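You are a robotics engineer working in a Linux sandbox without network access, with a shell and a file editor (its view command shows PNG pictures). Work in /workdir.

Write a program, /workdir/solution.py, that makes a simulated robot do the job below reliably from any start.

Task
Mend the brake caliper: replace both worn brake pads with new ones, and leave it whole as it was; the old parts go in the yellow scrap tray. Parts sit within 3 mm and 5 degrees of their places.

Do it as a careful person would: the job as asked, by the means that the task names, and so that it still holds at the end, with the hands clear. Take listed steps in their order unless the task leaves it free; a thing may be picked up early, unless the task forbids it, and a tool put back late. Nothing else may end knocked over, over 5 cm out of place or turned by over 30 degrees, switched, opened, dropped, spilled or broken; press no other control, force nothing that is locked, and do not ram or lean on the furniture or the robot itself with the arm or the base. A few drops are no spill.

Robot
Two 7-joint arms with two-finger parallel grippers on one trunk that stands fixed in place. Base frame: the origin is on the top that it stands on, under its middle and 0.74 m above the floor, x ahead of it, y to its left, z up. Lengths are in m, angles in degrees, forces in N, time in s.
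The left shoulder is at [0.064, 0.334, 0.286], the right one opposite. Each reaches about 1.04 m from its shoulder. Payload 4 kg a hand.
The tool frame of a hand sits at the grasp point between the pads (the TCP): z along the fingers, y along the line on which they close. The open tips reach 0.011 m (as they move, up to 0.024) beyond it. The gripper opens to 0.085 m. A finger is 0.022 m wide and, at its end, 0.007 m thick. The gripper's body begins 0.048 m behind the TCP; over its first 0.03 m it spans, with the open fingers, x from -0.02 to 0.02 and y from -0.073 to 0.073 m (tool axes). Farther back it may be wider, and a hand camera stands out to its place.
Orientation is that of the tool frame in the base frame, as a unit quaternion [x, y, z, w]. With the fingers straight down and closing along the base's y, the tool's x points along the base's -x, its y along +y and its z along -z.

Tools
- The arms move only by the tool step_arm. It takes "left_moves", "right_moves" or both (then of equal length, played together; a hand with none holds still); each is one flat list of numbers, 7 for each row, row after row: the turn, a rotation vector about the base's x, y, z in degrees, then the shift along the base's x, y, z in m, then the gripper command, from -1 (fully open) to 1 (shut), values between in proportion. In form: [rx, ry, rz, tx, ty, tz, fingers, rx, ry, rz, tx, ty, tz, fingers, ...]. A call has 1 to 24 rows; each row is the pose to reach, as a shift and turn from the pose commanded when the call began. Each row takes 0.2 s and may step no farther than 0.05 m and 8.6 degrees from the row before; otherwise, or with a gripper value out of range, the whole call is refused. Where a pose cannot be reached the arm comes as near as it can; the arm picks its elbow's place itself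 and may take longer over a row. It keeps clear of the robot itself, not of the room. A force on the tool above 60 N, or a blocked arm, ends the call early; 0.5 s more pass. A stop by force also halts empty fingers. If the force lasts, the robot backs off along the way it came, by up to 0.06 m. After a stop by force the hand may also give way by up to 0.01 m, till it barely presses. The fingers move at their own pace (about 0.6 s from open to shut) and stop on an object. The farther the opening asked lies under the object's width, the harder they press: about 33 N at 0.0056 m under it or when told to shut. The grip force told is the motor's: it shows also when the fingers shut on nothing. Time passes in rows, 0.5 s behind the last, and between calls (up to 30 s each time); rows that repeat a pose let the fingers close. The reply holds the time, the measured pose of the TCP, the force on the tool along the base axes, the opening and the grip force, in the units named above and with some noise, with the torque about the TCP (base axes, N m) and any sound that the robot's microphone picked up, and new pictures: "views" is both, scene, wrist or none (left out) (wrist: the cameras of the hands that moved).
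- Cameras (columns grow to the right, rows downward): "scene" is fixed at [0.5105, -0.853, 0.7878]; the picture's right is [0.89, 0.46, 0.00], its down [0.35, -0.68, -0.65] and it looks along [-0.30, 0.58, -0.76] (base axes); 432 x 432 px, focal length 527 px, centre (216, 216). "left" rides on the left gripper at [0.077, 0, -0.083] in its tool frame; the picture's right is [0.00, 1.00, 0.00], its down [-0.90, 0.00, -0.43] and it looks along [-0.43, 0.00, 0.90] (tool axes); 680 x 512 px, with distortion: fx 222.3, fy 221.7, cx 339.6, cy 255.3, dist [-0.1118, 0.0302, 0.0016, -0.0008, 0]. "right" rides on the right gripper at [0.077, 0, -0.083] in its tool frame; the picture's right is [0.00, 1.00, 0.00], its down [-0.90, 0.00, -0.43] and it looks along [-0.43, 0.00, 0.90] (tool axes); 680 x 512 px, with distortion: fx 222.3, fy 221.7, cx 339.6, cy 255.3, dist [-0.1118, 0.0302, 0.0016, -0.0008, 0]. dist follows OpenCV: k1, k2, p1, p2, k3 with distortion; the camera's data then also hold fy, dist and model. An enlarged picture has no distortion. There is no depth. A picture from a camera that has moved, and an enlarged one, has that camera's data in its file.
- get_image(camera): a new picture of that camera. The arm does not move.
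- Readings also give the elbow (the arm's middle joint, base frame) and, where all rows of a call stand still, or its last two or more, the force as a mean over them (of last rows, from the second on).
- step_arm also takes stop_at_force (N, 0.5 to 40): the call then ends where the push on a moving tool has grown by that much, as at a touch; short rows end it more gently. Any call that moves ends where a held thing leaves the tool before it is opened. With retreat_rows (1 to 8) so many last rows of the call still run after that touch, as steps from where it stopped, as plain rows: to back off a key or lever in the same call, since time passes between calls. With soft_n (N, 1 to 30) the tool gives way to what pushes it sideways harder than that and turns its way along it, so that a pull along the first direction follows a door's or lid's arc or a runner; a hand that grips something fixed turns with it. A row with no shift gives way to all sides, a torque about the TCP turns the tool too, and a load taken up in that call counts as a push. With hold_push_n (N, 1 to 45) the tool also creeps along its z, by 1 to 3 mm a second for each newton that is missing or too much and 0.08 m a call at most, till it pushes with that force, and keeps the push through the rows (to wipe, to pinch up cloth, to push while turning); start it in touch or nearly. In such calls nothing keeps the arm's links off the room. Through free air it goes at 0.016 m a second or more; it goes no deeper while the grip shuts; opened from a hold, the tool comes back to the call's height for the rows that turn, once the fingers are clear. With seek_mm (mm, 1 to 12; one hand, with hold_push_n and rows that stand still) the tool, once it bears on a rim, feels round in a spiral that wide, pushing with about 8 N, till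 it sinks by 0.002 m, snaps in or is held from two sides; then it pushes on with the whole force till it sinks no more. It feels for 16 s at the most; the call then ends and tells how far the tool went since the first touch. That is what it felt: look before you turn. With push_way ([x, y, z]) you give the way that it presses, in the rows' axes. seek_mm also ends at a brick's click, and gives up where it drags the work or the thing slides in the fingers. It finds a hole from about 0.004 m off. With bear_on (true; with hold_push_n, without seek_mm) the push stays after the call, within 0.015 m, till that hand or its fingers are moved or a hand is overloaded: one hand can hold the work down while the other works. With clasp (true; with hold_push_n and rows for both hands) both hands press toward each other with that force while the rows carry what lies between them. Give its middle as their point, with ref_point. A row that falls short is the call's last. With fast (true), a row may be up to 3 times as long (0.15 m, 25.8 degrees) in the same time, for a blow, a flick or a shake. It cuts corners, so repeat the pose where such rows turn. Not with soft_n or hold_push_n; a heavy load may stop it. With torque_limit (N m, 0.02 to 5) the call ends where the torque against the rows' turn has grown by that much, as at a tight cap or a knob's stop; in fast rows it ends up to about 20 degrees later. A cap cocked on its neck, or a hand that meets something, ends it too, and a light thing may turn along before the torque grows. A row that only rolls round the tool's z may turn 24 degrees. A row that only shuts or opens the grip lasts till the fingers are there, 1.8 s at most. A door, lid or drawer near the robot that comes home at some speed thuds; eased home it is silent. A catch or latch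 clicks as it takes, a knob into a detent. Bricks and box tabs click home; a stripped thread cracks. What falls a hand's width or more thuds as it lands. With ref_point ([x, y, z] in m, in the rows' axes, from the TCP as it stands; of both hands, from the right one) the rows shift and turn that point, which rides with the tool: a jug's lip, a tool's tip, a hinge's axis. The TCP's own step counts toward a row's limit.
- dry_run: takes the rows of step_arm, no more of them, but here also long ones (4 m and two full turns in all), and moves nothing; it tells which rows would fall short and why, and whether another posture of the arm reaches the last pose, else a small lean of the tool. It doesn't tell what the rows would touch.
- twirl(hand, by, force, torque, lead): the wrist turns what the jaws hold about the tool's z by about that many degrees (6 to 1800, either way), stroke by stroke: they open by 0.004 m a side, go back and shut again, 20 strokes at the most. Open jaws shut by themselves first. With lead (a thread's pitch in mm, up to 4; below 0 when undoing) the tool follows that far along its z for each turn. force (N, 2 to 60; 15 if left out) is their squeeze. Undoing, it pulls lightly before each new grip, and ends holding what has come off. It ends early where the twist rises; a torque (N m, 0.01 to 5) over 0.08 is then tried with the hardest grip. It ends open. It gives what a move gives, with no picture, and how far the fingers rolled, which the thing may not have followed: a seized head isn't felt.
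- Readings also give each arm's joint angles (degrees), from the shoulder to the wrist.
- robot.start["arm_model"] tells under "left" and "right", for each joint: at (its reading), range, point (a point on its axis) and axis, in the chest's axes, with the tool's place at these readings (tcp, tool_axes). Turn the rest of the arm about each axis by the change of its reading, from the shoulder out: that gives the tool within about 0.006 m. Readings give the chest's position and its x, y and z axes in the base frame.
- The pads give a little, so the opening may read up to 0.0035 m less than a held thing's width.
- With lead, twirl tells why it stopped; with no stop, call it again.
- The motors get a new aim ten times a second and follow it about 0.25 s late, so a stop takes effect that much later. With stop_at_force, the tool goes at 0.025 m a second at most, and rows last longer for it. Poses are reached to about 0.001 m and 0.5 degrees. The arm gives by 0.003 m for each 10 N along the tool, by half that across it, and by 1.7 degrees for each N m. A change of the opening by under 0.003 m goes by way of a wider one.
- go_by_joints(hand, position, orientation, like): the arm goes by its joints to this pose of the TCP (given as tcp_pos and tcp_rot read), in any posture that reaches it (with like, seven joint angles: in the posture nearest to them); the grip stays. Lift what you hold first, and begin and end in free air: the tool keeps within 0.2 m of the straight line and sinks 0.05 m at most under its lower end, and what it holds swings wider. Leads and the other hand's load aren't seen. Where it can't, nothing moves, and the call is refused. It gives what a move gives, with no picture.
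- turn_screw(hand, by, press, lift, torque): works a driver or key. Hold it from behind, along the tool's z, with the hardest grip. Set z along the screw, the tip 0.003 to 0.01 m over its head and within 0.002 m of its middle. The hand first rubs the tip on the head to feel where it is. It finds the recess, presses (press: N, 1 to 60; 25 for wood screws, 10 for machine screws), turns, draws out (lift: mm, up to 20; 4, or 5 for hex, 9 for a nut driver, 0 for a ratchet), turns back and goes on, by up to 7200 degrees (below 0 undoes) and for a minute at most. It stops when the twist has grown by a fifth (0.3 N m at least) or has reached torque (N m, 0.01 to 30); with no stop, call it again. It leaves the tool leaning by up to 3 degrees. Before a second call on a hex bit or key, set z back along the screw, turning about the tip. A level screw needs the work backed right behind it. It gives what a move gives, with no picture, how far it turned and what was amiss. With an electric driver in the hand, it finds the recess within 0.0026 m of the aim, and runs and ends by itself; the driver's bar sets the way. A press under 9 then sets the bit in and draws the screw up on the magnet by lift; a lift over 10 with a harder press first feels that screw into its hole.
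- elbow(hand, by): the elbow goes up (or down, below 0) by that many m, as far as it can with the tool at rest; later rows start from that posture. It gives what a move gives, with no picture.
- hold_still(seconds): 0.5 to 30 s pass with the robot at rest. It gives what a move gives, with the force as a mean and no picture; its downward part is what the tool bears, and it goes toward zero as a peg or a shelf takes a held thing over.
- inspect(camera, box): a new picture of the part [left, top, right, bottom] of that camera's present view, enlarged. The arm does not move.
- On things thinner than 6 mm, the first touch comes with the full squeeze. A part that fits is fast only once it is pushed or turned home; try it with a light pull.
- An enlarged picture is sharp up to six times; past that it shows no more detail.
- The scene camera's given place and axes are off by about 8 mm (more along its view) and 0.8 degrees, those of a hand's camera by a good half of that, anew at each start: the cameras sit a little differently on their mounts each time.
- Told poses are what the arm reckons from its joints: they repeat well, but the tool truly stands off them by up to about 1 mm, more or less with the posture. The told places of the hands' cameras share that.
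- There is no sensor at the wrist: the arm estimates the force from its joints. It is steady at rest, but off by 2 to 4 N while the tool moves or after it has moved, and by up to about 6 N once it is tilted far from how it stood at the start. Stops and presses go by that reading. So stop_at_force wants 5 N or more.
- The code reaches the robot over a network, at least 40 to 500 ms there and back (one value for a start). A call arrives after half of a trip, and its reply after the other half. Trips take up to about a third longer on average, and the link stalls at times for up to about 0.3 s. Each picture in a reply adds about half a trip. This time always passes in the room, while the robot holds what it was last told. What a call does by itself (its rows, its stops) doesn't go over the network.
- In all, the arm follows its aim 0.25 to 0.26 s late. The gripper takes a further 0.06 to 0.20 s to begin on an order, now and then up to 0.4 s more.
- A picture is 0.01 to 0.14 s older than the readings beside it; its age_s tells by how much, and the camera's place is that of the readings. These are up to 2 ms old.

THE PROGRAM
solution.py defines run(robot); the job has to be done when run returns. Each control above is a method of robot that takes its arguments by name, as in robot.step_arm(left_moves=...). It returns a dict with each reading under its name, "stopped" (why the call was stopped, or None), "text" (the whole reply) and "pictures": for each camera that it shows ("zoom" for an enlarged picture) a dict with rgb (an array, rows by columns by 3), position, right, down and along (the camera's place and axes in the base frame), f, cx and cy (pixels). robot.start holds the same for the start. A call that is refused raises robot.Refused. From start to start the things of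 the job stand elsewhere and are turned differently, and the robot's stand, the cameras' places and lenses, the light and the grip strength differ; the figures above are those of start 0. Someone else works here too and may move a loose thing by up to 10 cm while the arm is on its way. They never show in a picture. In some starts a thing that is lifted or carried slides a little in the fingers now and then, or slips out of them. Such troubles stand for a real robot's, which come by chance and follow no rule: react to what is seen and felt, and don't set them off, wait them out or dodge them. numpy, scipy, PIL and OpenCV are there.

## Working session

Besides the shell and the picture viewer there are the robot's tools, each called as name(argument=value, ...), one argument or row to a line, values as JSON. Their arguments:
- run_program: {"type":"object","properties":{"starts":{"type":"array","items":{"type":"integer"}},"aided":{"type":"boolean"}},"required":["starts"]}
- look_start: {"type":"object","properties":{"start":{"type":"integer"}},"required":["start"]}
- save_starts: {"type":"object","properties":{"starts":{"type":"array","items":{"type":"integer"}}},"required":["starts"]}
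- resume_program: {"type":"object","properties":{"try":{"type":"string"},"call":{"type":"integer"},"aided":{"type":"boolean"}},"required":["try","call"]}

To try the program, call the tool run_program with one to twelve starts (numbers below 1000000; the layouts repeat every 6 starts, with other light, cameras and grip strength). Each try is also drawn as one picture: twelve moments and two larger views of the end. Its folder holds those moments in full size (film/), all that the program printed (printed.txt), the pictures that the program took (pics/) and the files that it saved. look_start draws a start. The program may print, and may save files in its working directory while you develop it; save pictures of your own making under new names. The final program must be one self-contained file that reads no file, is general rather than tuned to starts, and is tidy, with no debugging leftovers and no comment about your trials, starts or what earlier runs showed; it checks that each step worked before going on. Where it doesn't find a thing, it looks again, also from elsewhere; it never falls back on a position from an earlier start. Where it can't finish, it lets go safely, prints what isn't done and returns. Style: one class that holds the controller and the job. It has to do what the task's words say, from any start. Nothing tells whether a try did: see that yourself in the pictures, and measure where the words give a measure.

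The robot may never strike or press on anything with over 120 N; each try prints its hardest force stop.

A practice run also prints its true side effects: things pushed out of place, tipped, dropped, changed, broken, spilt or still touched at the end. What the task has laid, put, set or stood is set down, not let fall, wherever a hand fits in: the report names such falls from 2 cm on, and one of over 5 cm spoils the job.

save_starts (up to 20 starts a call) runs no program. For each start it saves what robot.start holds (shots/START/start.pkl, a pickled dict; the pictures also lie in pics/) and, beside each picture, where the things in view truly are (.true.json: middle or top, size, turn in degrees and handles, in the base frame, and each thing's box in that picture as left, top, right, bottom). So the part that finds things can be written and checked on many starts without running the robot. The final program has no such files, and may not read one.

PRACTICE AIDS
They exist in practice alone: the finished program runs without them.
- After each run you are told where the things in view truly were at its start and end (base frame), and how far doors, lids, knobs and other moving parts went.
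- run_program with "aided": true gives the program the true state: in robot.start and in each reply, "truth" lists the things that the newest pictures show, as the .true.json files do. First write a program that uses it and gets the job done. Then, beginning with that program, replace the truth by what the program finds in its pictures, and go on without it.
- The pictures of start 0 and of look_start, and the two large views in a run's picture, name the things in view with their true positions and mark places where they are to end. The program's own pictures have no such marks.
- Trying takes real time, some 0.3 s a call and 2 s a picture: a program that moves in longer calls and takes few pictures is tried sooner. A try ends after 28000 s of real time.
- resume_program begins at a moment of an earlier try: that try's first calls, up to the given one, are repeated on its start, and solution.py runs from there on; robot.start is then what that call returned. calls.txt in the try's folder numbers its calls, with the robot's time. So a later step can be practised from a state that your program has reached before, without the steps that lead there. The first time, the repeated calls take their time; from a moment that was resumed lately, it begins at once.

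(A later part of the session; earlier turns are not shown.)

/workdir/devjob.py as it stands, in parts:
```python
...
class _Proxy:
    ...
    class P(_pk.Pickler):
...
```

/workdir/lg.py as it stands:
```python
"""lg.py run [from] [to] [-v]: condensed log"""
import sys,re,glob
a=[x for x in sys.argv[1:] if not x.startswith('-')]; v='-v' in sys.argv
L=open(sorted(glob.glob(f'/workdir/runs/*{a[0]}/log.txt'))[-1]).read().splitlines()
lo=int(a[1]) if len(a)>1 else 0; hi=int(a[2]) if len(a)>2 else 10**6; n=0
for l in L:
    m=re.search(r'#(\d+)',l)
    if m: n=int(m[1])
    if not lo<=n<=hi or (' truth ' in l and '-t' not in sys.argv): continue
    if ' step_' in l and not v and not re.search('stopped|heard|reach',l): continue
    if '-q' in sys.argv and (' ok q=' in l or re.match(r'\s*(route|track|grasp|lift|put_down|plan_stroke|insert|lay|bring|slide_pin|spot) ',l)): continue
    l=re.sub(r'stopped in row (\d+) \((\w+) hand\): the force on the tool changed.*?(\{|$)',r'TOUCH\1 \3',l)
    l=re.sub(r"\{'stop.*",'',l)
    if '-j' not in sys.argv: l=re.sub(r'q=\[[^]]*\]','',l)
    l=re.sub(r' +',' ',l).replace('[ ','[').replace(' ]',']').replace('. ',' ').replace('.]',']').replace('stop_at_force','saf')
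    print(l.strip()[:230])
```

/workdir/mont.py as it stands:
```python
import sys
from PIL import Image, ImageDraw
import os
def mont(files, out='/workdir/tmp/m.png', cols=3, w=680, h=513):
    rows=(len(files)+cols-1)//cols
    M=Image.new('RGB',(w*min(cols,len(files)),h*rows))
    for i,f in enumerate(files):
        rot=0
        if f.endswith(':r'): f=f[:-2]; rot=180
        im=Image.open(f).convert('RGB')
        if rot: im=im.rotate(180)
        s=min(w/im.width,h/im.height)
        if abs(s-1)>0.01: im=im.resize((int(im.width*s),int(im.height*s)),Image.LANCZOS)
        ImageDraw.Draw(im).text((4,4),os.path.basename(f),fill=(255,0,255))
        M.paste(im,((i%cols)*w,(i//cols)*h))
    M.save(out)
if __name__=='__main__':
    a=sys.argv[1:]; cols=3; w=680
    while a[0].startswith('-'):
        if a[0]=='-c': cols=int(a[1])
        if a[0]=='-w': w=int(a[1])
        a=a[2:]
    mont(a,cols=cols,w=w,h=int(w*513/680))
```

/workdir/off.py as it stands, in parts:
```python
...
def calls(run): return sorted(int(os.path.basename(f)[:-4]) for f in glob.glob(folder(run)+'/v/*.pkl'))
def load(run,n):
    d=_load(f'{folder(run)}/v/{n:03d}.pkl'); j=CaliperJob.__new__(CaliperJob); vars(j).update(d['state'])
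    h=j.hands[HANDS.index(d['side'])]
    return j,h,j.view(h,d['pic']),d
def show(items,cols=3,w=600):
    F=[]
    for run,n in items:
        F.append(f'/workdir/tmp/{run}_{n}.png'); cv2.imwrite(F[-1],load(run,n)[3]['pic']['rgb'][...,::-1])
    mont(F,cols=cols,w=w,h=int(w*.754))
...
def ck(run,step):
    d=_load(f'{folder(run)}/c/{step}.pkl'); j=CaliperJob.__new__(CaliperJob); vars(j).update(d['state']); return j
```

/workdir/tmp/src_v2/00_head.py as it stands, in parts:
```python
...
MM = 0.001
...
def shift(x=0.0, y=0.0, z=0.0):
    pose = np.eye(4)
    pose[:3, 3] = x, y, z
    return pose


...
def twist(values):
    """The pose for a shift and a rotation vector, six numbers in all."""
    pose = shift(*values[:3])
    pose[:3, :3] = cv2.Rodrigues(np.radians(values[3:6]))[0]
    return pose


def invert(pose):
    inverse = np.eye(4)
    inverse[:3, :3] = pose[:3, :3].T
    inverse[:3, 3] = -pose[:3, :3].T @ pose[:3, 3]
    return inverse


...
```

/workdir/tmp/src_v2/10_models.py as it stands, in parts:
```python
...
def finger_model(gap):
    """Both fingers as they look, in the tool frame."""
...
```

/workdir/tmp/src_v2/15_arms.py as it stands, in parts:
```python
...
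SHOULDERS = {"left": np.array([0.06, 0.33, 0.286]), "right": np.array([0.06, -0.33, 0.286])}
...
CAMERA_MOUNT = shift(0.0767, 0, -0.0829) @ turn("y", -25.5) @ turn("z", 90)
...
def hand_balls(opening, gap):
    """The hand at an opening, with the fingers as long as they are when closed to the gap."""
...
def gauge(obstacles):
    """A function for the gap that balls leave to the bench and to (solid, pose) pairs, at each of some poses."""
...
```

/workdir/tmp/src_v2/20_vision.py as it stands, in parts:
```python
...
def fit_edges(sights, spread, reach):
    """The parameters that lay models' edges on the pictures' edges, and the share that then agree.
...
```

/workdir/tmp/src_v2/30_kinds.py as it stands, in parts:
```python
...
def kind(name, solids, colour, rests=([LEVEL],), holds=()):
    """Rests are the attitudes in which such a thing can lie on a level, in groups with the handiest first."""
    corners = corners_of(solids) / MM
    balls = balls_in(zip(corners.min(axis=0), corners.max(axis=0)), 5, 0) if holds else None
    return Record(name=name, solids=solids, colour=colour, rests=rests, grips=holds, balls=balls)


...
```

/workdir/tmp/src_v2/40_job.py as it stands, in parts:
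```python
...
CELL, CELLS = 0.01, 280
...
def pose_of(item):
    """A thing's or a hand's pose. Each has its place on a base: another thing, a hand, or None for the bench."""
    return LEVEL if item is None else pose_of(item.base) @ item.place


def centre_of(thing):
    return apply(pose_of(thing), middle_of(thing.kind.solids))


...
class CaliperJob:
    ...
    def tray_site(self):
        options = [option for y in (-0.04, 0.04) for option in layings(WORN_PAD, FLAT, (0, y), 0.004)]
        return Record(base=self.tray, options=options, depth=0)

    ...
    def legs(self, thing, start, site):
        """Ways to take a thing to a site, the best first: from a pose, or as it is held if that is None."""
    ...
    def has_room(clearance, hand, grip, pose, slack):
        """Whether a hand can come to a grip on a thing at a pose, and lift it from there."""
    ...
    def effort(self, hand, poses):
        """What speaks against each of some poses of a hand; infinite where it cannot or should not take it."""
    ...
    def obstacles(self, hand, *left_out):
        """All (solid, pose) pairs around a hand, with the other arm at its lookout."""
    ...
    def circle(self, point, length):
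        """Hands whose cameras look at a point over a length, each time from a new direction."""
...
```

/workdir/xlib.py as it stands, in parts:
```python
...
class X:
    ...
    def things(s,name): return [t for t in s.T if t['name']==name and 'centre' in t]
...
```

```bash
cd /workdir && grep "#9[2-6]" runs/025_start109/log.txt | cut -c1-520; python3 lg.py 025_start109 20 60 2>/dev/null | cut -c1-170; echo; python3 lg.py 025_start106 86 206 2>/dev/null | cut -c1-190 | head -60
```

```text
     #92 step_15 r t=147.6 p=[ 83.4 204.3  66.5] F=[-2.8 -1.9 -1.6] gap=36.0 q=[89 43 0 91 4 41 -39] stop_at_force=25  {'right hand out of reach, approached as far as the arm can': 'row 10 (row 10: the arm would meet the other arm; short by 0.004 m and 0.0 degrees)'}
     #93 refine cover ok q=0.85 cm=0.99 q0=0.85 d=[-0.1  0.4 -0.2 -0.2  0.3  0.1] place=[ -0.3   0.1  24.6 179.6  -0.5   8.7]
     #94 step_2 r t=149.0 p=[ 83.5 204.3  66.4] F=[-3.5 -1.5 -1.4] gap=36.0 q=[89 43 0 91 4 41 -39]  {'right hand out of reach, approached as far as the arm can': 'row 1 (row 1: the arm would meet the other arm; short by 0.02 m and 0.0 degrees)'}
     #95 step_18 r t=149.7 p=[ 83.5 204.3  66.5] F=[-3.2 -1.2 -1.3] gap=36.0 q=[89 43 0 91 4 41 -39]  {'right hand out of reach, approached as far as the arm can': 'row 1 (row 1: the arm would meet the other arm; short by 0.039 m and 6.0 degrees)'}
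     #96 step_21 r t=151.0 p=[ 83.5 204.3  66.5] F=[-3.3 -0.6 -1.8] gap=36.0 q=[89 43 0 91 4 41 -39] stop_at_force=15  {'right hand out of reach, approached as far as the arm can': 'row 1 (row 1: the arm would meet the other arm; short by 0.005 m and 0.0 degrees)'}
#20 refine pad board ok q=0.93 cm=0.96 q0=0.93 d=[-0.7 -0.5 -0.8 -0.2 -0.2 0.1] place=[165.3 549.8 8.6 0.2 0.1 -102.9]
locate scrap tray
spot left scrap tray
#22 found scrap tray q=0.93 [234 3 33] up [-0 0 100] cpu 4 TRUE
#23 refine scrap tray ok q=0.93 cm=0.99 q0=0.93 d=[0.4 -0.1 -0.6 -0 -0.1 -0] place=[234.1 2.7 12 0 0 -119.6]
=== STEP 1 after call 25: take the cover off
bring cover
route cover
-> left w=36 cost=0.4 z=[6 42 -91] to bench [80 140 0] up [0 0 100] z [-21 37 -91] cpu 0
grasp left cover
#28 refine caliper FAIL q=0.48 cm=0.82 q0=0.48 d=[1 -4.6 -11.1 -0.1 -0.1 0.2] place=[201.9 264.9 10.4 0.2 -0 -97.8]
!! InterruptedError the caliper is not seen where it should be
locate caliper
#30 hold_0 r t=45.4 p=[359.8 -249.9 470] F=[-3.0 -1.8 -1.9] gap=85.2 seconds=0.5
#31 refine caliper ok q=0.89 cm=0.91 q0=0.89 d=[5.7 2.1 2.8 0.2 -0.1 -0.1] place=[203.2 259 13.2 0.2 -0.3 -97.9]
bring cover
route cover
-> left w=79 cost=1.0 z=[-25 3 -97] to bench [80 140 0] up [0 0 100] z [-13 22 -97] cpu 0
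grasp left cover
#34 refine caliper FAIL q=0.45 cm=0.84 q0=0.45 d=[-9.5 -7.4 -11 -0.3 0.1 -0.2] place=[203.2 259 13.2 0.2 -0.3 -97.9]
!! InterruptedError the caliper is not seen where it should be
locate caliper
#36 hold_0 r t=52.2 p=[359.7 -249.8 470] F=[-3.1 -2.0 -0.1] gap=85.2 seconds=0.5
#37 refine caliper FAIL q=0.48 cm=0.89 q0=0.48 d=[-9.4 1.8 -9.4 -0.2 0.1 0.1] place=[203.2 259 13.2 0.2 -0.3 -97.9]
spot left caliper
#39 found caliper q=0.95 [205 267 69] up [-0 1 100] cpu 6 TRUE (201 264 56 y-98 t0)
#40 refine caliper ok q=0.94 cm=0.98 q0=0.94 d=[0 -0.1 0 -0.1 0 -0] place=[205.7 267.3 13.4 0.3 -0.2 -97.8]
bring cover
route cover
-> left w=36 cost=0.4 z=[5 34 -94] to bench [320 220 0] up [0 0 100] z [17 30 -94] cpu 0
grasp left cover
#43 refine caliper FAIL q=0.47 cm=0.78 q0=0.47 d=[7 -1.6 -12.7 -0.2 -0.1 -0.1] place=[205.7 267.3 13.4 0.3 -0.2 -97.8]
!! InterruptedError the caliper is not seen where it should be
locate caliper
#45 hold_0 r t=67.1 p=[359.8 -249.9 470] F=[-1.0 -2.7 0.0] gap=85.2 seconds=0.5
#46 refine caliper ok q=0.92 cm=0.87 q0=0.92 d=[3.9 -4.2 0.7 -0.3 -0.1 -0] place=[201.1 264.1 14.1 0 -0 -97.8]
bring cover
route cover
-> left w=36 cost=0.4 z=[9 64 -77] to bench [40 200 0] up [0 0 100] z [-56 32 -77] cpu 0
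grasp left cover
#51 refine caliper ok q=0.84 cm=0.91 q0=0.84 d=[9.9 -0 -4.1 0 -0 -0.1] place=[199.7 254.3 10 -0 -0.1 -97.9]
#51 refine cover ok q=0.99 cm=0.98 q0=0.99 d=[-1 0.1 0.3 -0.1 -0.4 0.3] place=[-1 0.1 106.3 -0.1 -0.4 0.3]
#53 refine caliper ok q=0.81 cm=0.97 q0=0.81 d=[-0.3 -0.3 0.2 -0.1 -0 0.1] place=[199.4 254.6 10.2 -0.1 -0 -97.8]
#53 refine cover ok q=0.99 cm=0.99 q0=0.99 d=[0.4 0.2 0.2 0.2 -0.1 -0.3] place=[-0.7 0.3 106.5 0.1 -0.5 -0.1]
#55 step_1 l t=83.5 p=[198 242.5 141.7] F=[-1.2 0.7 0.0] gap=36.0 {'heard': 'pop'}
lift left cover
#57 refine cover ok q=0.95 cm=1.00 q0=0.95 d=[-0 -0.2 0.1 -0.1 0.5 0] place=[5.7 -0.1 27.5 -169.3 0.6 60.6]
route cover
-> left w=36 cost=0.4 held to bench [40 200 0] up [0 0 100] z [-32 55 -77] cpu 0
put_down left cover
** DROP cover from [87 210 118.6]
#59 step_8 l t=90.6 p=[64.4 192.8 112.6] F=[-0.7 2.3 -0.7] gap=40.8 {'heard': 'thud'}

lift right worn pad
** DROP worn pad from [198.6 -309.5 141.2]
!! InterruptedError the worn pad keeps slipping out of the fingers
locate worn pad
#91 hold_0 r t=153.7 p=[212.4 -309.7 181.1] F=[-0.8 -1.0 1.1] gap=30.0 seconds=0.5
#92 refine worn pad FAIL q=0.00 cm=0.00 q0=0.00 d=[0 0 0 0 0 0] place=[197.8 -279.6 3 90 0 0]
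spot right worn pad
#94 refine caliper ok q=0.88 cm=0.89 q0=0.88 d=[0.2 -0.7 0.2 -0.1 -0.1 -0.1] place=[207.9 -310.4 0.3 -0 -0.2 83.1]
#94 found worn pad q=0.83 [199 -309 91] up [0 0 100] caliper cpu 8 TRUE (199 -310 90 y83 t0) (216 -312 90 y-97 t0)
#95 refine caliper ok q=0.93 cm=0.97 q0=0.93 d=[-0.1 0.4 -0 0.2 0 0.1] place=[207.5 -310.4 0.3 0.1 -0 83.2]
#96 refine worn pad ok q=0.84 cm=0.77 q0=0.84 d=[-0.3 1 -0.5 0.3 0.3 0.2] place=[-0.1 9.7 59.9 0.4 -0 -0.2]
bring worn pad
route worn pad
-> right w=22 cost=0.8 z=[-64 8 -76] to scrap tray [0 66 6] up [0 -87 50] z [-34 3 -94] cpu 0
grasp right worn pad
#100 refine caliper ok q=0.89 cm=0.98 q0=0.89 d=[-0.2 0.6 0.1 0.1 0.2 0.3] place=[207 -310.6 0.4 0 0.1 83.5]
#100 refine worn pad ok q=0.68 cm=0.55 q0=0.68 d=[0.6 -0.1 0.1 -0 -0.8 0.6] place=[0.4 9.6 60.1 0.4 -0.8 0.4]
#102 refine caliper ok q=0.86 cm=0.97 q0=0.86 d=[-0 0 0 -0 -0 -0.1] place=[206.9 -310.6 0.4 0 0.1 83.4]
#102 refine worn pad ok q=0.51 cm=0.30 q0=0.51 d=[-0.1 -0.1 -0 -0.2 0.1 -0.1] place=[0.4 9.5 60 0.3 -0.7 0.3]
lift right worn pad
#106 refine worn pad FAIL q=0.42 cm=0.48 q0=0.42 d=[-0.4 -18.9 0.3 -0.5 0.6 -0.5] place=[35.6 0.6 62.4 104.1 -103.9 -37.6]
route worn pad
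-> right w=22 cost=0.8 held to scrap tray [0 66 6] up [0 -87 50] z [-34 3 -94] cpu 0
put_down right worn pad
#110 refine worn pad FAIL q=0.37 cm=0.42 q0=0.22 d=[-0.7 -7.1 3.8 9.4 0.9 -0.2] place=[35.6 0.6 62.4 104.1 -103.9 -37.6]
#110 refine scrap tray ok q=0.88 cm=0.95 q0=0.88 d=[-0.8 -1.4 -0.5 0 -0 -0.2] place=[207 -13 0.3 0 0 84.1]
lay right worn pad
locate worn pad
#116 hold_0 r t=208.8 p=[204.8 -74.9 168] F=[-1.0 0.0 0.0] gap=31.2 seconds=0.5
#117 refine worn pad FAIL q=0.25 cm=0.47 q0=0.25 d=[-0.5 -5.4 2.7 -1.4 0.9 -4.7] place=[0 69.9 6 -0 -127.3 127.3]
spot right worn pad
#119 found worn pad q=0.97 [161 -8 11] up [-0 100 2] scrap tray cpu 7 TRUE (171 -9 7 y-96 t90) (161 -8 12 y83 t90)
#120 refine worn pad ok q=0.96 cm=0.97 q0=0.96 d=[0.1 0.1 -0 0.1 -0 0] place=[0.7 76.3 10.3 89 -1 -1.4]
bring worn pad
route worn pad
-> right w=22 cost=0.8 z=[-42 5 -91] to scrap tray [-13 -63 6] up [0 87 50] z [46 -34 -82] cpu 0
grasp right worn pad
#123 refine caliper ok q=0.92 cm=0.98 q0=0.92 d=[-0 -0.1 -0.2 -0 -0 -0.2] place=[207 -310.6 0.2 0.1 0.1 83.2]
#123 refine worn pad FAIL q=0.00 cm=0.00 q0=0.00 d=[0 0.1 -0.7 -0 -0 -0] place=[-0 -9.2 60 0 0 180]
!! InterruptedError the worn pad is not seen where it should be
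locate worn pad
#125 hold_0 r t=226.4 p=[184.1 -311 265.9] F=[-0.2 0.2 -0.2] gap=31.2 seconds=0.5
#126 refine caliper ok q=0.91 cm=0.93 q0=0.91 d=[0.1 -1.4 -0.5 -0.2 0 -0] place=[208.4 -310.6 -0.3 -0.1 -0 83.2]
#127 refine worn pad FAIL q=0.00 cm=0.00 q0=0.00 d=[-0.2 0 1.3 0.8 -0 0.1] place=[-0 -9.2 60 0 0 180]
spot right worn pad
-> spot False cpu 6
#129 best worn pad q=0.86 [158 -8 7] up [1 100 0] caliper cpu 6 TRUE (171 -9 7 y-96 t90) (161 -8 12 y83 t90)
#131 hold_0 r t=238.0 p=[177 -288.4 263.3] F=[0.6 -1.2 -0.7] gap=31.2 seconds=0.5
#132 refine caliper ok q=0.85 cm=0.99 q0=0.85 d=[-1.7 0.5 -1.1 0.1 0.3 0.4] place=[207.8 -312.2 -1.4 -0.3 0.3 83.6]
#133 refine worn pad FAIL q=0.00 cm=0.00 q0=0.00 d=[0.1 0.4 0.4 0.6 -0.1 -0.3] place=[-0 -9.2 60 0 0 180]
spot right worn pad
-> spot False cpu 0
#137 hold_0 r t=246.9 p=[216 -326.2 268] F=[-1.5 1.1 -0.5] gap=31.2 seconds=0.5
#138 refine caliper ok q=0.96 cm=0.98 q0=0.96 d=[1.2 0 1 0 -0.2 -0.3] place=[207.9 -311.1 -0.5 -0.1 0.1 83.2]
#139 refine worn pad FAIL q=0.00 cm=0.00 q0=0.00 d=[-0.1 -0 0.5 -0.5 0 -0] place=[-0 -9.2 60 0 0 180]
spot right worn pad
-> spot False cpu 0
#142 hold_0 r t=252.3 p=[237 -386 251.6] F=[-0.8 -0.7 0.0] gap=31.2 seconds=0.5
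#143 refine caliper ok q=0.90 cm=0.98 q0=0.90 d=[0.8 0.5 -0.1 0.1 -0.1 -0.1] place=[207.4 -310.2 -0.6 0.1 0.1 83.1]
#144 refine worn pad FAIL q=0.00 cm=0.00 q0=0.00 d=[-0 0 -0.5 -0.2 -0 -0] place=[-0 -9.2 60 0 0 180]
```

```bash
cd /workdir && grep -n "above\|blocked\|60 N\|backed\|exceed" runs/025_start106/log.txt | cut -c1-330 | head; grep -n "stopped in" runs/025_start106/log.txt | grep -v "changed by as much" | cut -c1-300 | head; cat > tmp/x.py <<'E'
from off import *
for f in sorted(glob.glob('runs/02[05]_*'))+sorted(glob.glob('runs/018_*')):
    run=os.path.basename(f); j=ck(run,1)
    print(run,*[six(invert(CAMERA_MOUNT)@h.mount) for h in j.hands],[round(t.place[2,3]*1e3,1) for t in j.things[:3]])
E
python3 - < tmp/x.py | sed 's/np.float64//g'
```

```text
241:   #172 step_8 l t=298.2 p=[320.  296.1 455.5] F=[-1.6 -0.1 -1.2] gap=84.7 q=[49 -8 31 86 8 102 -24] stopped in row 3 (left hand): the arm was blocked (upper arm on something outside); the co {'the left upper arm leant on something, up to 47 N': '', 'hardest press of base, trunk or arm so far': '39 N'}
243:   #174 step_8 l t=301.3 p=[319.6 283.  455.7] F=[0.3 0.4 -0.1] gap=84.7 q=[49 -8 29 86 7 102 -25] stopped in row 3 (left hand): the arm was blocked (upper arm on something outside); the co {'the left upper arm leant on something, up to 43 N': '', 'hardest press of base, trunk or arm so far': '39 N'}
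248:   #179 step_11 l t=315.4 p=[360.6 384.8 431.6] F=[0.9 -2.1 3.0] gap=84.7 q=[-31 5 -28 80 7 103 -29] stopped in row 7 (left hand): the force on the tool passed its limit at 60 N (the readings {'hardest press of base, trunk or arm so far': '39 N'}
269:   #197 step_7 l t=342.3 p=[382.  381.8 382.2] F=[-0.9 -0.5 0.7] gap=84.7 q=[-30 -7 -24 100 4 75 -6] stopped in row 7 (left hand): the force on the tool passed its limit at 60 N (the readings {'hardest press of base, trunk or arm so far': '39 N'}
271:   #199 step_7 l t=346.2 p=[382.5 382.2 383.3] F=[-0.3 -3.0 1.1] gap=84.7 q=[-28 -7 -22 100 5 74 -6] stopped in row 7 (left hand): the force on the tool passed its limit at 60 N (the readings {'hardest press of base, trunk or arm so far': '39 N'}
241:   #172 step_8 l t=298.2 p=[320.  296.1 455.5] F=[-1.6 -0.1 -1.2] gap=84.7 q=[49 -8 31 86 8 102 -24] stopped in row 3 (left hand): the arm was blocked (upper arm on something outside); the co {'the left upper arm leant on something, up to 47 N': '', 'hardest press of base, trunk or arm so far': 
243:   #174 step_8 l t=301.3 p=[319.6 283.  455.7] F=[0.3 0.4 -0.1] gap=84.7 q=[49 -8 29 86 7 102 -25] stopped in row 3 (left hand): the arm was blocked (upper arm on something outside); the co {'the left upper arm leant on something, up to 43 N': '', 'hardest press of base, trunk or arm so far': '3
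244:   #175 step_10 l t=303.3 p=[338.5 393.5 422.9] F=[-1.5 2.5 -0.2] gap=84.0 q=[39 -2 38 88 13 99 -38] stopped in row 7 (left hand): the force on the tool passed its limit at 74 N (the readings {'hardest press of base, trunk or arm so far': '39 N'}
248:   #179 step_11 l t=315.4 p=[360.6 384.8 431.6] F=[0.9 -2.1 3.0] gap=84.7 q=[-31 5 -28 80 7 103 -29] stopped in row 7 (left hand): the force on the tool passed its limit at 60 N (the readings {'hardest press of base, trunk or arm so far': '39 N'}
269:   #197 step_7 l t=342.3 p=[382.  381.8 382.2] F=[-0.9 -0.5 0.7] gap=84.7 q=[-30 -7 -24 100 4 75 -6] stopped in row 7 (left hand): the force on the tool passed its limit at 60 N (the readings {'hardest press of base, trunk or arm so far': '39 N'}
271:   #199 step_7 l t=346.2 p=[382.5 382.2 383.3] F=[-0.3 -3.0 1.1] gap=84.7 q=[-28 -7 -22 100 5 74 -6] stopped in row 7 (left hand): the force on the tool passed its limit at 60 N (the readings {'hardest press of base, trunk or arm so far': '39 N'}
020_start18 [ 1.5 -0.6 -9.  -0.3 -0.   0.2] [ -2.4  -2.3 -11.1  -0.   -0.    0.4] [(-2.6), (-1.1), (-0.5)]
020_start19 [-1.2  5.9 -5.2  0.2  0.   0.1] [ 0.2 -1.8  3.6 -0.7  0.2  0.1] [(-2.4), (-1.7), (0.8)]
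020_start20 [-2.6  5.7  8.7 -0.2  0.  -0. ] [-0.3  0.1  1.8 -0.5  0.1  0.4] [(-2.3), (-0.4), (1.0)]
020_start21 [-1.1  5.2 11.6 -0.6  0.3  0. ] [-0.3 -0.8  5.5  0.   0.3  0.2] [(0.1), (-1.1), (2.7)]
020_start22 [ 2.2  1.8 -5.8 -0.4 -0.5 -0. ] [-4.8 -0.  -0.6 -0.7  0.4  0.2] [(-1.5), (0.6), (0.9)]
020_start23 [ 1.2 -0.5 -3.2 -0.3  0.  -0.3] [-0.7 -2.3  0.9 -0.6  0.6 -0.5] [(-1.0), (1.7), (2.0)]
020_start25 [ 3.8 -2.8  7.1 -0.4 -0.2  0.3] [ 0.5 -1.8 -0.1  0.  -0.1  0. ] [(-2.1), (-0.3), (0.7)]
020_start26 [-3.3 -3.1  4.  -0.7  0.   0.5] [-0.9  4.3 -6.5 -0.2  0.2 -0.2] [(-1.6), (1.4), (2.0)]
020_start29 [ 0.8 -2.8 -2.2 -0.6  0.3 -0.2] [ 4.6  0.9 14.4  0.1  0.5  0.3] [(-1.0), (0.9), (1.9)]
020_start31 [ 1.   0.1 -0.3  0.4  0.1  0.5] [ 0.7  3.2 -0.1  0.2 -0.2  0.2] [(-2.5), (-1.8), (0.3)]
025_start100 [0.5 1.8 6.6 0.  0.3 0.4] [ 3.5  1.   0.9 -0.2 -0.   0.1] [(-3.5), (-1.3), (-0.2)]
025_start101 [-1.1  0.4 -1.9 -0.3  0.3  0. ] [-2.3 -4.2  2.2 -0.3 -0.5  0.1] [(-2.6), (-1.4), (0.1)]
025_start104 [ 1.7 -0.   5.8 -0.5  0.2 -0.3] [-0.9 -3.3  4.1 -0.4 -0.1  0. ] [(-2.3), (-0.0), (1.0)]
025_start106 [ 0.7  3.6 -6.6 -0.2 -0.1 -0.5] [ 2.3  0.  -2.  -0.1 -0.3 -0.1] [(-2.4), (-0.1), (0.8)]
025_start108 [ 2.7  0.2 -3.3 -0.1  0.1 -0.6] [ 5.8 -3.6  6.4 -0.3 -0.   0.4] [(-1.6), (0.9), (0.8)]
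025_start109 [ 0.2  2.2  1.2  0.2 -0.  -0.1] [-2.6  1.1 -1.8 -0.5 -0.1 -0.2] [(10.4), (8.6), (12.0)]
025_start111 [ 1.3 -3.4 -7.1  0.6  0.   0.2] [ 0.5 -1.9 -6.7 -0.4  0.5  0. ] [(-0.6), (-1.9), (-3.6)]
025_start19 [-1.2  5.9 -5.2  0.2  0.   0.1] [ 0.2 -1.8  3.6 -0.7  0.2  0.1] [(-2.4), (-1.7), (0.8)]
025_start22 [ 2.2  1.8 -5.8 -0.4 -0.5 -0. ] [-4.8 -0.  -0.6 -0.7  0.4  0.2] [(-1.6), (0.6), (0.9)]
025_start25 [ 3.8 -2.8  7.1 -0.4 -0.2  0.3] [ 0.5 -1.8 -0.1  0.  -0.1  0. ] [(-1.8), (0.6), (0.4)]
018_start12 [-0.6 -3.2 -3.  -0.3 -0.4 -0.3] [ 0.8  3.2 -4.4 -0.3  0.3  0.2] [(-1.9), (0.3), (0.3)]
018_start13 [ 2.9  2.4 -3.2 -0.3  0.3 -0. ] [ 4.9 -1.5  2.9 -0.2  0.2  0.2] [(-1.6), (-0.7), (0.9)]
018_start14 [ 2.8 -2.2 -4.4  0.3 -0.1 -0.5] [-1.1 -3.6  4.5 -0.1  0.1 -0. ] [(-2.9), (-1.1), (0.7)]
018_start15 [ -0.3  -3.1 -11.6  -0.1   0.8   0. ] [  1.    0.7 -10.2  -0.1  -0.5   0.2] [(0.1), (-1.9), (-1.0)]
018_start16 [ 1.3 -0.9 -3.4  0.   0.  -0.3] [ -3.    3.8 -10.3  -0.1   0.4   0.2] [(-2.9), (-0.7), (-0.0)]
018_start17 [ 1.5  1.9  7.5 -0.   0.3  0.4] [-2.4  0.7  1.7 -0.3 -0.3  0.1] [(-2.0), (-0.9), (1.4)]
```

```bash
cd /workdir && ls runs/025_start106/film | head -20; sed -n 236,250p runs/025_start106/log.txt | cut -c1-130; cat > tmp/x.py <<'E'
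from off import *
print([n for n in calls('025_start106') if n<30 or 168<n<200])
F=sorted(glob.glob('runs/025_start106/film/*'))
j,h,v,d=load('025_start106',24); cv2.imwrite('tmp/a.png',d['pic']['rgb'][...,::-1]); print(h.side)
mont([F[10],F[-2],F[-1],'tmp/a.png'],cols=2,w=760,h=570)
E
python3 - < tmp/x.py
```

```text
00_0s.png
01_17s.png
02_39s.png
03_59s.png
04_84s.png
05_111s.png
06_132s.png
07_172s.png
08_217s.png
09_253s.png
10_320s.png
11_365s.png
   #168 refine worn pad FAIL q=0.00 cm=0.00 q0=0.00 d=[ 0.1  0.2  0.9 -0.6  0.  -0.1] place=[ -0.   -9.2  60.    0.    0.  180. ]
   spot right worn pad
   -> spot False cpu 6
   #170 best worn pad q=0.23 [-254. -185.   27.] up [ 13. -81.  57.] caliper cpu 6 TRUE (171 -9 7 y-96 t90) (161 -8 12 y83 t90)
   #171 step_9 r t=296.9 p=[ 361.1 -250.7  470.3] F=[-0.3 0.0 0.4] gap=31.2 q=[27 0 13 76 0 104 -14]  
   #172 step_8 l t=298.2 p=[320.  296.1 455.5] F=[-1.6 -0.1 -1.2] gap=84.7 q=[49 -8 31 86 8 102 -24] stopped in row 3 (left hand):
   #173 step_2 l t=299.3 p=[360.2 249.9 470.6] F=[-1.0 -0.8 -0.5] gap=84.7 q=[49 0 34 76 0 104 -14]  {'the left upper arm leant on
   #174 step_8 l t=301.3 p=[319.6 283.  455.7] F=[0.3 0.4 -0.1] gap=84.7 q=[49 -8 29 86 7 102 -25] stopped in row 3 (left hand): t
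   #175 step_10 l t=303.3 p=[338.5 393.5 422.9] F=[-1.5 2.5 -0.2] gap=84.0 q=[39 -2 38 88 13 99 -38] stopped in row 7 (left hand):
   #176 step_6 l t=305.3 p=[357.4 245.  470.5] F=[0.9 0.6 -0.3] gap=84.7 q=[41 2 34 75 -7 107 -8]  {'hardest press of base, trunk 
   #177 step_21 l t=312.3 p=[356.3 246.2 535.6] F=[0.5 -0.4 0.2] gap=84.7 q=[-24 7 -40 58 -2 117 -16] stop_at_force=15  {'left han
   #178 step_2 l t=313.3 p=[359.8 250.1 470.4] F=[-1.2 -0.8 0.1] gap=84.7 q=[-23 3 -40 74 2 104 -16]  {'hardest press of base, tru
   #179 step_11 l t=315.4 p=[360.6 384.8 431.6] F=[0.9 -2.1 3.0] gap=84.7 q=[-31 5 -28 80 7 103 -29] stopped in row 7 (left hand):
   #180 step_22 l t=320.5 p=[238.  330.2 313.9] F=[-2.6 0.3 -0.2] gap=84.7 q=[-5 10 -62 119 29 99 53]  {'hardest press of base, tr
   #181 hold_0 r t=321.6 p=[ 360.7 -249.7  469.9] F=[0.5 0.2 0.5] gap=31.2 q=[27 0 13 76 0 103 -14] seconds=0.5  {'hardest press o
[7, 9, 12, 14, 15, 16, 17, 18, 19, 20, 21, 22, 23, 24, 25, 28, 169, 170, 182, 183, 184, 188, 189, 190, 193, 194, 195]
left
```

View /workdir/tmp/m.png

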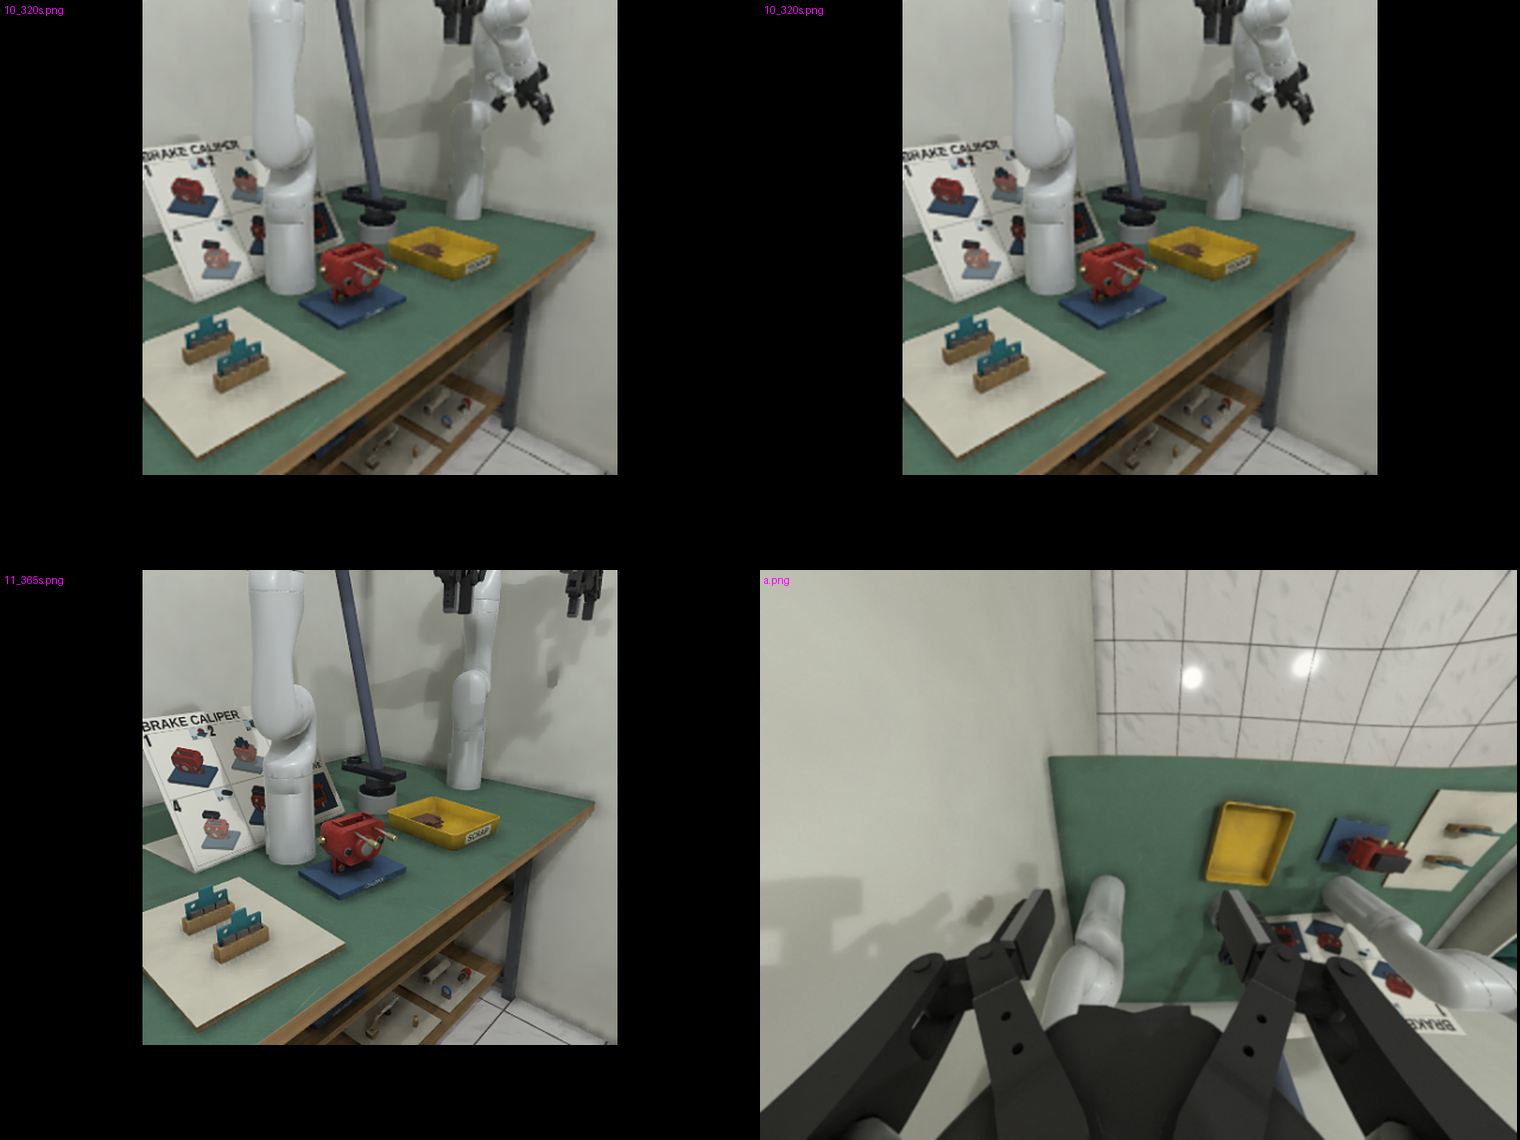

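```bash
cd /workdir && cat > tmp/x.py <<'E'
from off import *
F=[]
for run in ('025_start108','025_start19','025_start104','025_start111','025_start22','025_start101'):
    j=ck(run,1); B=(np.argwhere(j.bench)-CELLS//2)*CELL
    lab,n=ndimage.label(j.bench); big=lab==np.argmax(np.bincount(lab.ravel())[1:])+1; C=(np.argwhere(big)-CELLS//2)*CELL
    print(run,B.min(0)*100,B.max(0)*100,C.min(0)*100,C.max(0)*100)
    im=np.zeros((CELLS,CELLS,3),np.uint8); im[...,2]=np.clip(j.unseen_below/0.3*200,0,255); im[...,1]=j.bench*200
    for s in SHOULDERS.values(): cv2.circle(im,(int(s[1]*100+140),int(s[0]*100+140)),5,(255,255,255),1)
    F.append(f'tmp/{run}.png'); cv2.imwrite(F[-1],im[::-1,::-1][20:200])
mont(F,cols=3,w=520,h=335)
E
python3 - < tmp/x.py; cat > tmp/x.py <<'E'
from off import *
for run in ('025_start109','020_start29','018_start15'):
  ns=calls(run)[:4]
  for pair in (ns[:2],ns[2:]):
    L=[load(run,n) for n in pair]; print(run,L[0][1].side)
    for z in range(-18,19,6):
        M=CAMERA_MOUNT@shift(z=z*MM); sights=[]
        for j,h,v,d in L:
            v.screens=[]; sights.append((v,finger_model(h.gap),lambda values: invert(M@twist(values)),()))
        t=time.time(); values,share=fit_edges(sights,[0.005]*3+[0.5]*3,0.008)
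        print('   ',z,six(invert(CAMERA_MOUNT)@M@twist(values)),round(share,2),round(time.time()-t,1))
E
python3 - < tmp/x.py
```

```text
025_start108 [ -45. -115.] [40. 45.] [-45. -75.] [40. 45.]
025_start19 [ -5. -50.] [72. 70.] [ -5. -50.] [72. 70.]
025_start104 [ -5. -49.] [71. 91.] [ -5. -49.] [71. 42.]
025_start111 [-40. -44.] [73. 40.] [-40. -44.] [73. 40.]
025_start22 [ -45. -112.] [39. 45.] [-45. -75.] [39. 45.]
025_start101 [ -5. -49.] [71. 88.] [ -5. -49.] [71. 70.]
025_start109 left
    -18 [ -0.3   8.9 -17.   -0.2  -0.1  -0.3] 0.23 0.3
    -12 [  0.8   8.5 -13.2  -0.   -0.4  -0.3] 0.26 0.3
    -6 [ 0.3  2.7  0.2  0.2 -0.1 -0.1] 0.56 0.3
    0 [ 0.2  2.2  1.2  0.2 -0.  -0.1] 0.6 0.3
    6 [ 0.  -4.  13.6  0.1  0.1 -0.1] 0.98 0.3
    12 [ 0.  -4.  13.6  0.1  0.1 -0.1] 0.98 0.3
    18 [ 0.  -4.  13.6  0.1  0.1 -0.1] 0.98 0.3
025_start109 right
    -18 [-2.6  1.1 -1.8 -0.5 -0.1 -0.2] 0.98 0.2
    -12 [-2.6  1.1 -1.8 -0.5 -0.1 -0.2] 0.98 0.2
    -6 [-2.6  1.1 -1.8 -0.5 -0.1 -0.2] 0.98 0.2
    0 [-2.6  1.1 -1.8 -0.5 -0.1 -0.2] 0.98 0.2
    6 [-2.6  1.1 -1.8 -0.5 -0.1 -0.2] 0.98 0.3
    12 [-2.5  0.5 -0.1 -0.4 -0.1 -0.2] 0.87 0.3
    18 [-2.6 -1.9  5.  -0.4 -0.1 -0.2] 0.77 0.3
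020_start29 left
    -18 [ 0.8 -2.7 -2.2 -0.6  0.3 -0.2] 0.98 0.3
    -12 [ 0.8 -2.8 -2.2 -0.6  0.3 -0.2] 0.98 0.3
    -6 [ 0.8 -2.8 -2.2 -0.6  0.3 -0.2] 0.98 0.2
    0 [ 0.8 -2.8 -2.2 -0.6  0.3 -0.2] 0.98 0.3
    6 [ 0.8 -2.8 -2.2 -0.6  0.3 -0.2] 0.98 0.3
    12 [ 0.7 -6.   4.  -0.9  0.4 -0.2] 0.77 0.3
    18 [  0.8 -10.5  13.1  -1.    0.3  -0.2] 0.59 0.3
020_start29 right
    -18 [  3.5   1.9 -13.   -0.1   0.1   0.6] 0.25 0.3
    -12 [ 3.   4.4 -2.9  0.5 -0.   1. ] 0.28 0.3
    -6 [ 6.9  1.3  8.2  0.1 -0.5  2.8] 0.51 0.3
    0 [ 4.6  0.9 14.4  0.1  0.5  0.3] 0.98 0.3
    6 [ 4.6  0.9 14.4  0.1  0.5  0.3] 0.98 0.3
    12 [ 4.6  0.9 14.4  0.   0.5  0.3] 0.98 0.3
    18 [ 4.6  0.9 14.4  0.   0.5  0.3] 0.98 0.3
018_start15 left
    -18 [ -0.3  -3.1 -11.6  -0.1   0.8   0. ] 0.99 0.2
    -12 [ -0.3  -3.1 -11.6  -0.1   0.8   0. ] 0.99 0.2
    -6 [ -0.3  -3.1 -11.6  -0.1   0.8   0. ] 0.99 0.2
    0 [ -0.3  -3.1 -11.6  -0.1   0.8   0. ] 0.99 0.3
    6 [ -0.3  -3.1 -11.6  -0.1   0.8   0. ] 0.99 0.3
    12 [ -0.1 -10.9   5.5   0.1   0.7   0. ] 0.55 0.3
    18 [ -0.1 -11.    5.5   0.1   0.7   0. ] 0.54 0.3
018_start15 right
    -18 [  1.    0.7 -10.3  -0.1  -0.5   0.2] 0.97 0.2
    -12 [  1.    0.7 -10.3  -0.1  -0.5   0.2] 0.97 0.2
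    -6 [  1.    0.7 -10.3  -0.1  -0.5   0.2] 0.97 0.2
    0 [  1.    0.7 -10.2  -0.1  -0.5   0.2] 0.97 0.3
    6 [  1.    0.7 -10.2  -0.2  -0.5   0.2] 0.97 0.3
    12 [ 4.9  1.5  8.1 -0.6 -1.1  2. ] 0.51 0.3
    18 [ 4.5 -3.2 16.9 -0.9 -0.8  2.2] 0.43 0.3
```

View /workdir/tmp/m.png

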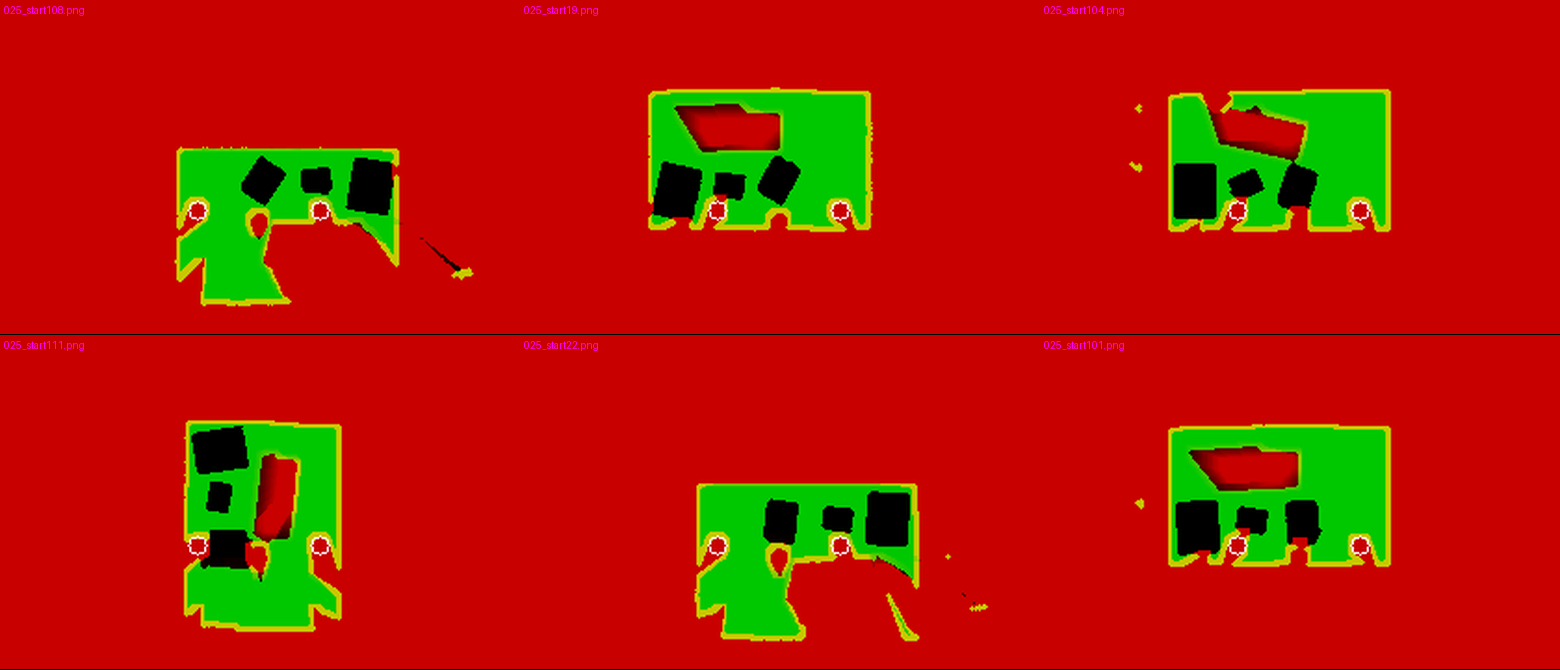

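```bash
cd /workdir && cat > tmp/x.py <<'E'
from off import *
items=[]
for run,n in (('025_start100',98),('025_start104',160)):
    ns=[k for k in calls(run) if n-4<=k<=n+4]; print(ns)
    items+=[(run,ns[1]),(run,n)]
    j,h,v,d=load(run,ns[-1]); j.setbacks=[]
    pad=[p for p in j.worn_pads if p.base is None][0]; P=pose_of(pad); print(six(P),centre_of(pad)*1e3)
    for h in j.hands:
        G=pad.kind.grips; poses=np.array([g.pose for g in G]); e=j.effort(h,P@poses)
        cl=gauge(j.obstacles(h,pad)+[(p,P) for p in pad.kind.solids])
        res={}
        for g,c in zip(G,e):
            T=P@g.pose
            if T[2,2]>-0.2: continue
            k=round(g.width*1e3); r=res.setdefault(k,[0,0,0,0,-1]); gap=cl(hand_balls(g.opening,g.width),[T])[0]
            r[0]+=1; r[1]+=bool(np.isfinite(c)); r[2]+=bool(gap>0); r[3]+=bool(np.isfinite(c) and j.has_room(cl,h,g,P,0)); r[4]=max(r[4],round(gap*1e3,1))
        print(h.side,res)
    print('legs',[(l.hand.side,l.grip.width) for l in islice(j.legs(pad,P,j.tray_site()),3)])
show(items,cols=2,w=700)
E
python3 - < tmp/x.py | sed 's/np.float64//g'; python3 lg.py 025_start108 214 330 2>/dev/null | grep -v "refine\|hold_0\|^spot\|^bring\|^route\|^grasp\|^locate" | cut -c1-190 | head -50
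```

```text
[95, 96, 97, 98, 101]
[ 113.6 -133.2    3.    34.2  107.   107. ] [ 131.  -108.8    2.5]
left {22: [496, 435, 0, 0, -1], 65: [496, 419, 0, 0, -1], 60: [66, 57, 0, 0, -1]}
right {22: [496, 137, 0, 0, -1], 65: [496, 120, 0, 0, -1], 60: [66, 36, 0, 0, -1]}
legs []
[157, 158, 159, 160, 163]
[ 116.3  219.2    2.   -42.   100.7 -100.7] [137.6 198.1   2.5]
left {22: [496, 104, 0, 0, (-0.4)], 65: [496, 97, 0, 0, -1], 60: [66, 22, 0, 0, -1]}
right {22: [496, 408, 0, 0, (-0.4)], 65: [496, 392, 0, 0, -1], 60: [66, 42, 0, 0, -1]}
legs []
-> right w=22 cost=0.0 held to caliper [0 9 60] up [0 0 100] z [-16 -1 -99] cpu 0
put_down right new pad
** DROP new pad from [241.8 -476.3 151.7]
#215 step_7 r t=399.1 p=[250.9 -441.5 202.8] F=[0.9 0.1 -0.9] gap=27.2 {'heard': 'thud'}
!! InterruptedError the new pad keeps slipping out of the fingers
#222 found new pad q=0.97 [260 -408 7] up [16 98 8] cpu 7 TRUE (235 -301 90 y-84 t1) (261 -408 9 y115 t87)
-> right w=22 cost=3.0 z=[-45 -5 -89] to pad board [-0 35 9] up [0 0 100] z [-86 14 -50] cpu 0
lift right new pad
-> right w=22 cost=3.0 held to pad board [-0 35 9] up [0 0 100] z [-87 14 -47] cpu 0
put_down right new pad
#235 step_2 r t=440.0 p=[187.3 -596 176.4] F=[-2.2 -0.3 1.7] gap=0.0 stopped in row 2 (right hand): the held thing left the tool; the commanded pose is now the
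!! InterruptedError the new pad keeps slipping out of the fingers
#241 found new pad q=0.97 [81 -577 12] up [0 100 -0] cpu 7 TRUE (235 -301 90 y-84 t1) (82 -578 14 y173 t90)
-> right w=22 cost=1.5 z=[3 26 -97] to bench [-14 -695 7] up [0 100 0] z [-22 13 -97] cpu 1
lift right new pad
-> right w=22 cost=1.5 held to bench [-14 -695 7] up [0 100 0] z [-22 13 -97] cpu 0
put_down right new pad
lay right new pad
-> right w=22 cost=3.0 z=[22 -13 -97] to pad board [-0 35 9] up [0 0 100] z [-95 16 -25] cpu 0
lift right new pad
-> right w=22 cost=3.0 held to pad board [-0 35 9] up [0 0 100] z [-95 16 -26] cpu 0
put_down right new pad
#273 step_18 r t=512.0 p=[71.7 -597.3 138.4] F=[-0.2 -0.5 1.8] gap=0.0 stopped in row 9 (right hand): the held thing left the tool; the commanded pose is now the {'heard': 'thud'}
!! InterruptedError the new pad keeps slipping out of the fingers
#279 found new pad q=0.97 [55 -651 12] up [-1 100 1] cpu 6 TRUE (235 -301 90 y-84 t1) (56 -651 14 y-119 t90)
-> right w=22 cost=1.5 z=[30 -17 -94] to pad board [0 -50 9] up [0 0 100] z [92 -16 -35] cpu 0
lift right new pad
-> right w=22 cost=1.5 held to pad board [0 -50 9] up [0 0 100] z [93 -15 -34] cpu 0
put_down right new pad
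!! InterruptedError the new pad keeps slipping out of the fingers
#298 found new pad q=0.97 [211 -629 21] up [6 94 33] cpu 7 TRUE (235 -301 90 y-84 t1) (211 -629 24 y56 t71)
-> right w=22 cost=3.0 z=[-26 25 -93] to pad board [-0 35 9] up [0 0 100] z [-76 13 -64] cpu 0
lift right new pad
-> right w=22 cost=3.0 held to pad board [-0 35 9] up [0 0 100] z [-76 13 -64] cpu 0
put_down right new pad
#309 step_22 r t=589.8 p=[194 -599.2 132.1] F=[-2.8 1.9 -1.0] gap=0.0 stopped in row 20 (right hand): the held thing left the tool; the commanded pose is now th
!! InterruptedError the new pad keeps slipping out of the fingers
#315 found new pad q=0.96 [194 -617 21] up [-39 92 -5] cpu 8 TRUE (235 -301 90 y-84 t1) (193 -617 24 y2 t94)
-> right w=22 cost=1.5 z=[-22 85 -48] to pad board [-0 35 9] up [0 0 100] z [-57 10 -82] cpu 0
lift right new pad
#328 step_15 r t=634.3 p=[200 -655.4 76.7] F=[-1.4 -0.8 4.3] gap=0.0 saf=25 stopped in row 10 (right hand): the held thing left the tool; the commanded pose is now th
!! InterruptedError the new pad keeps slipping out of the fingers
```

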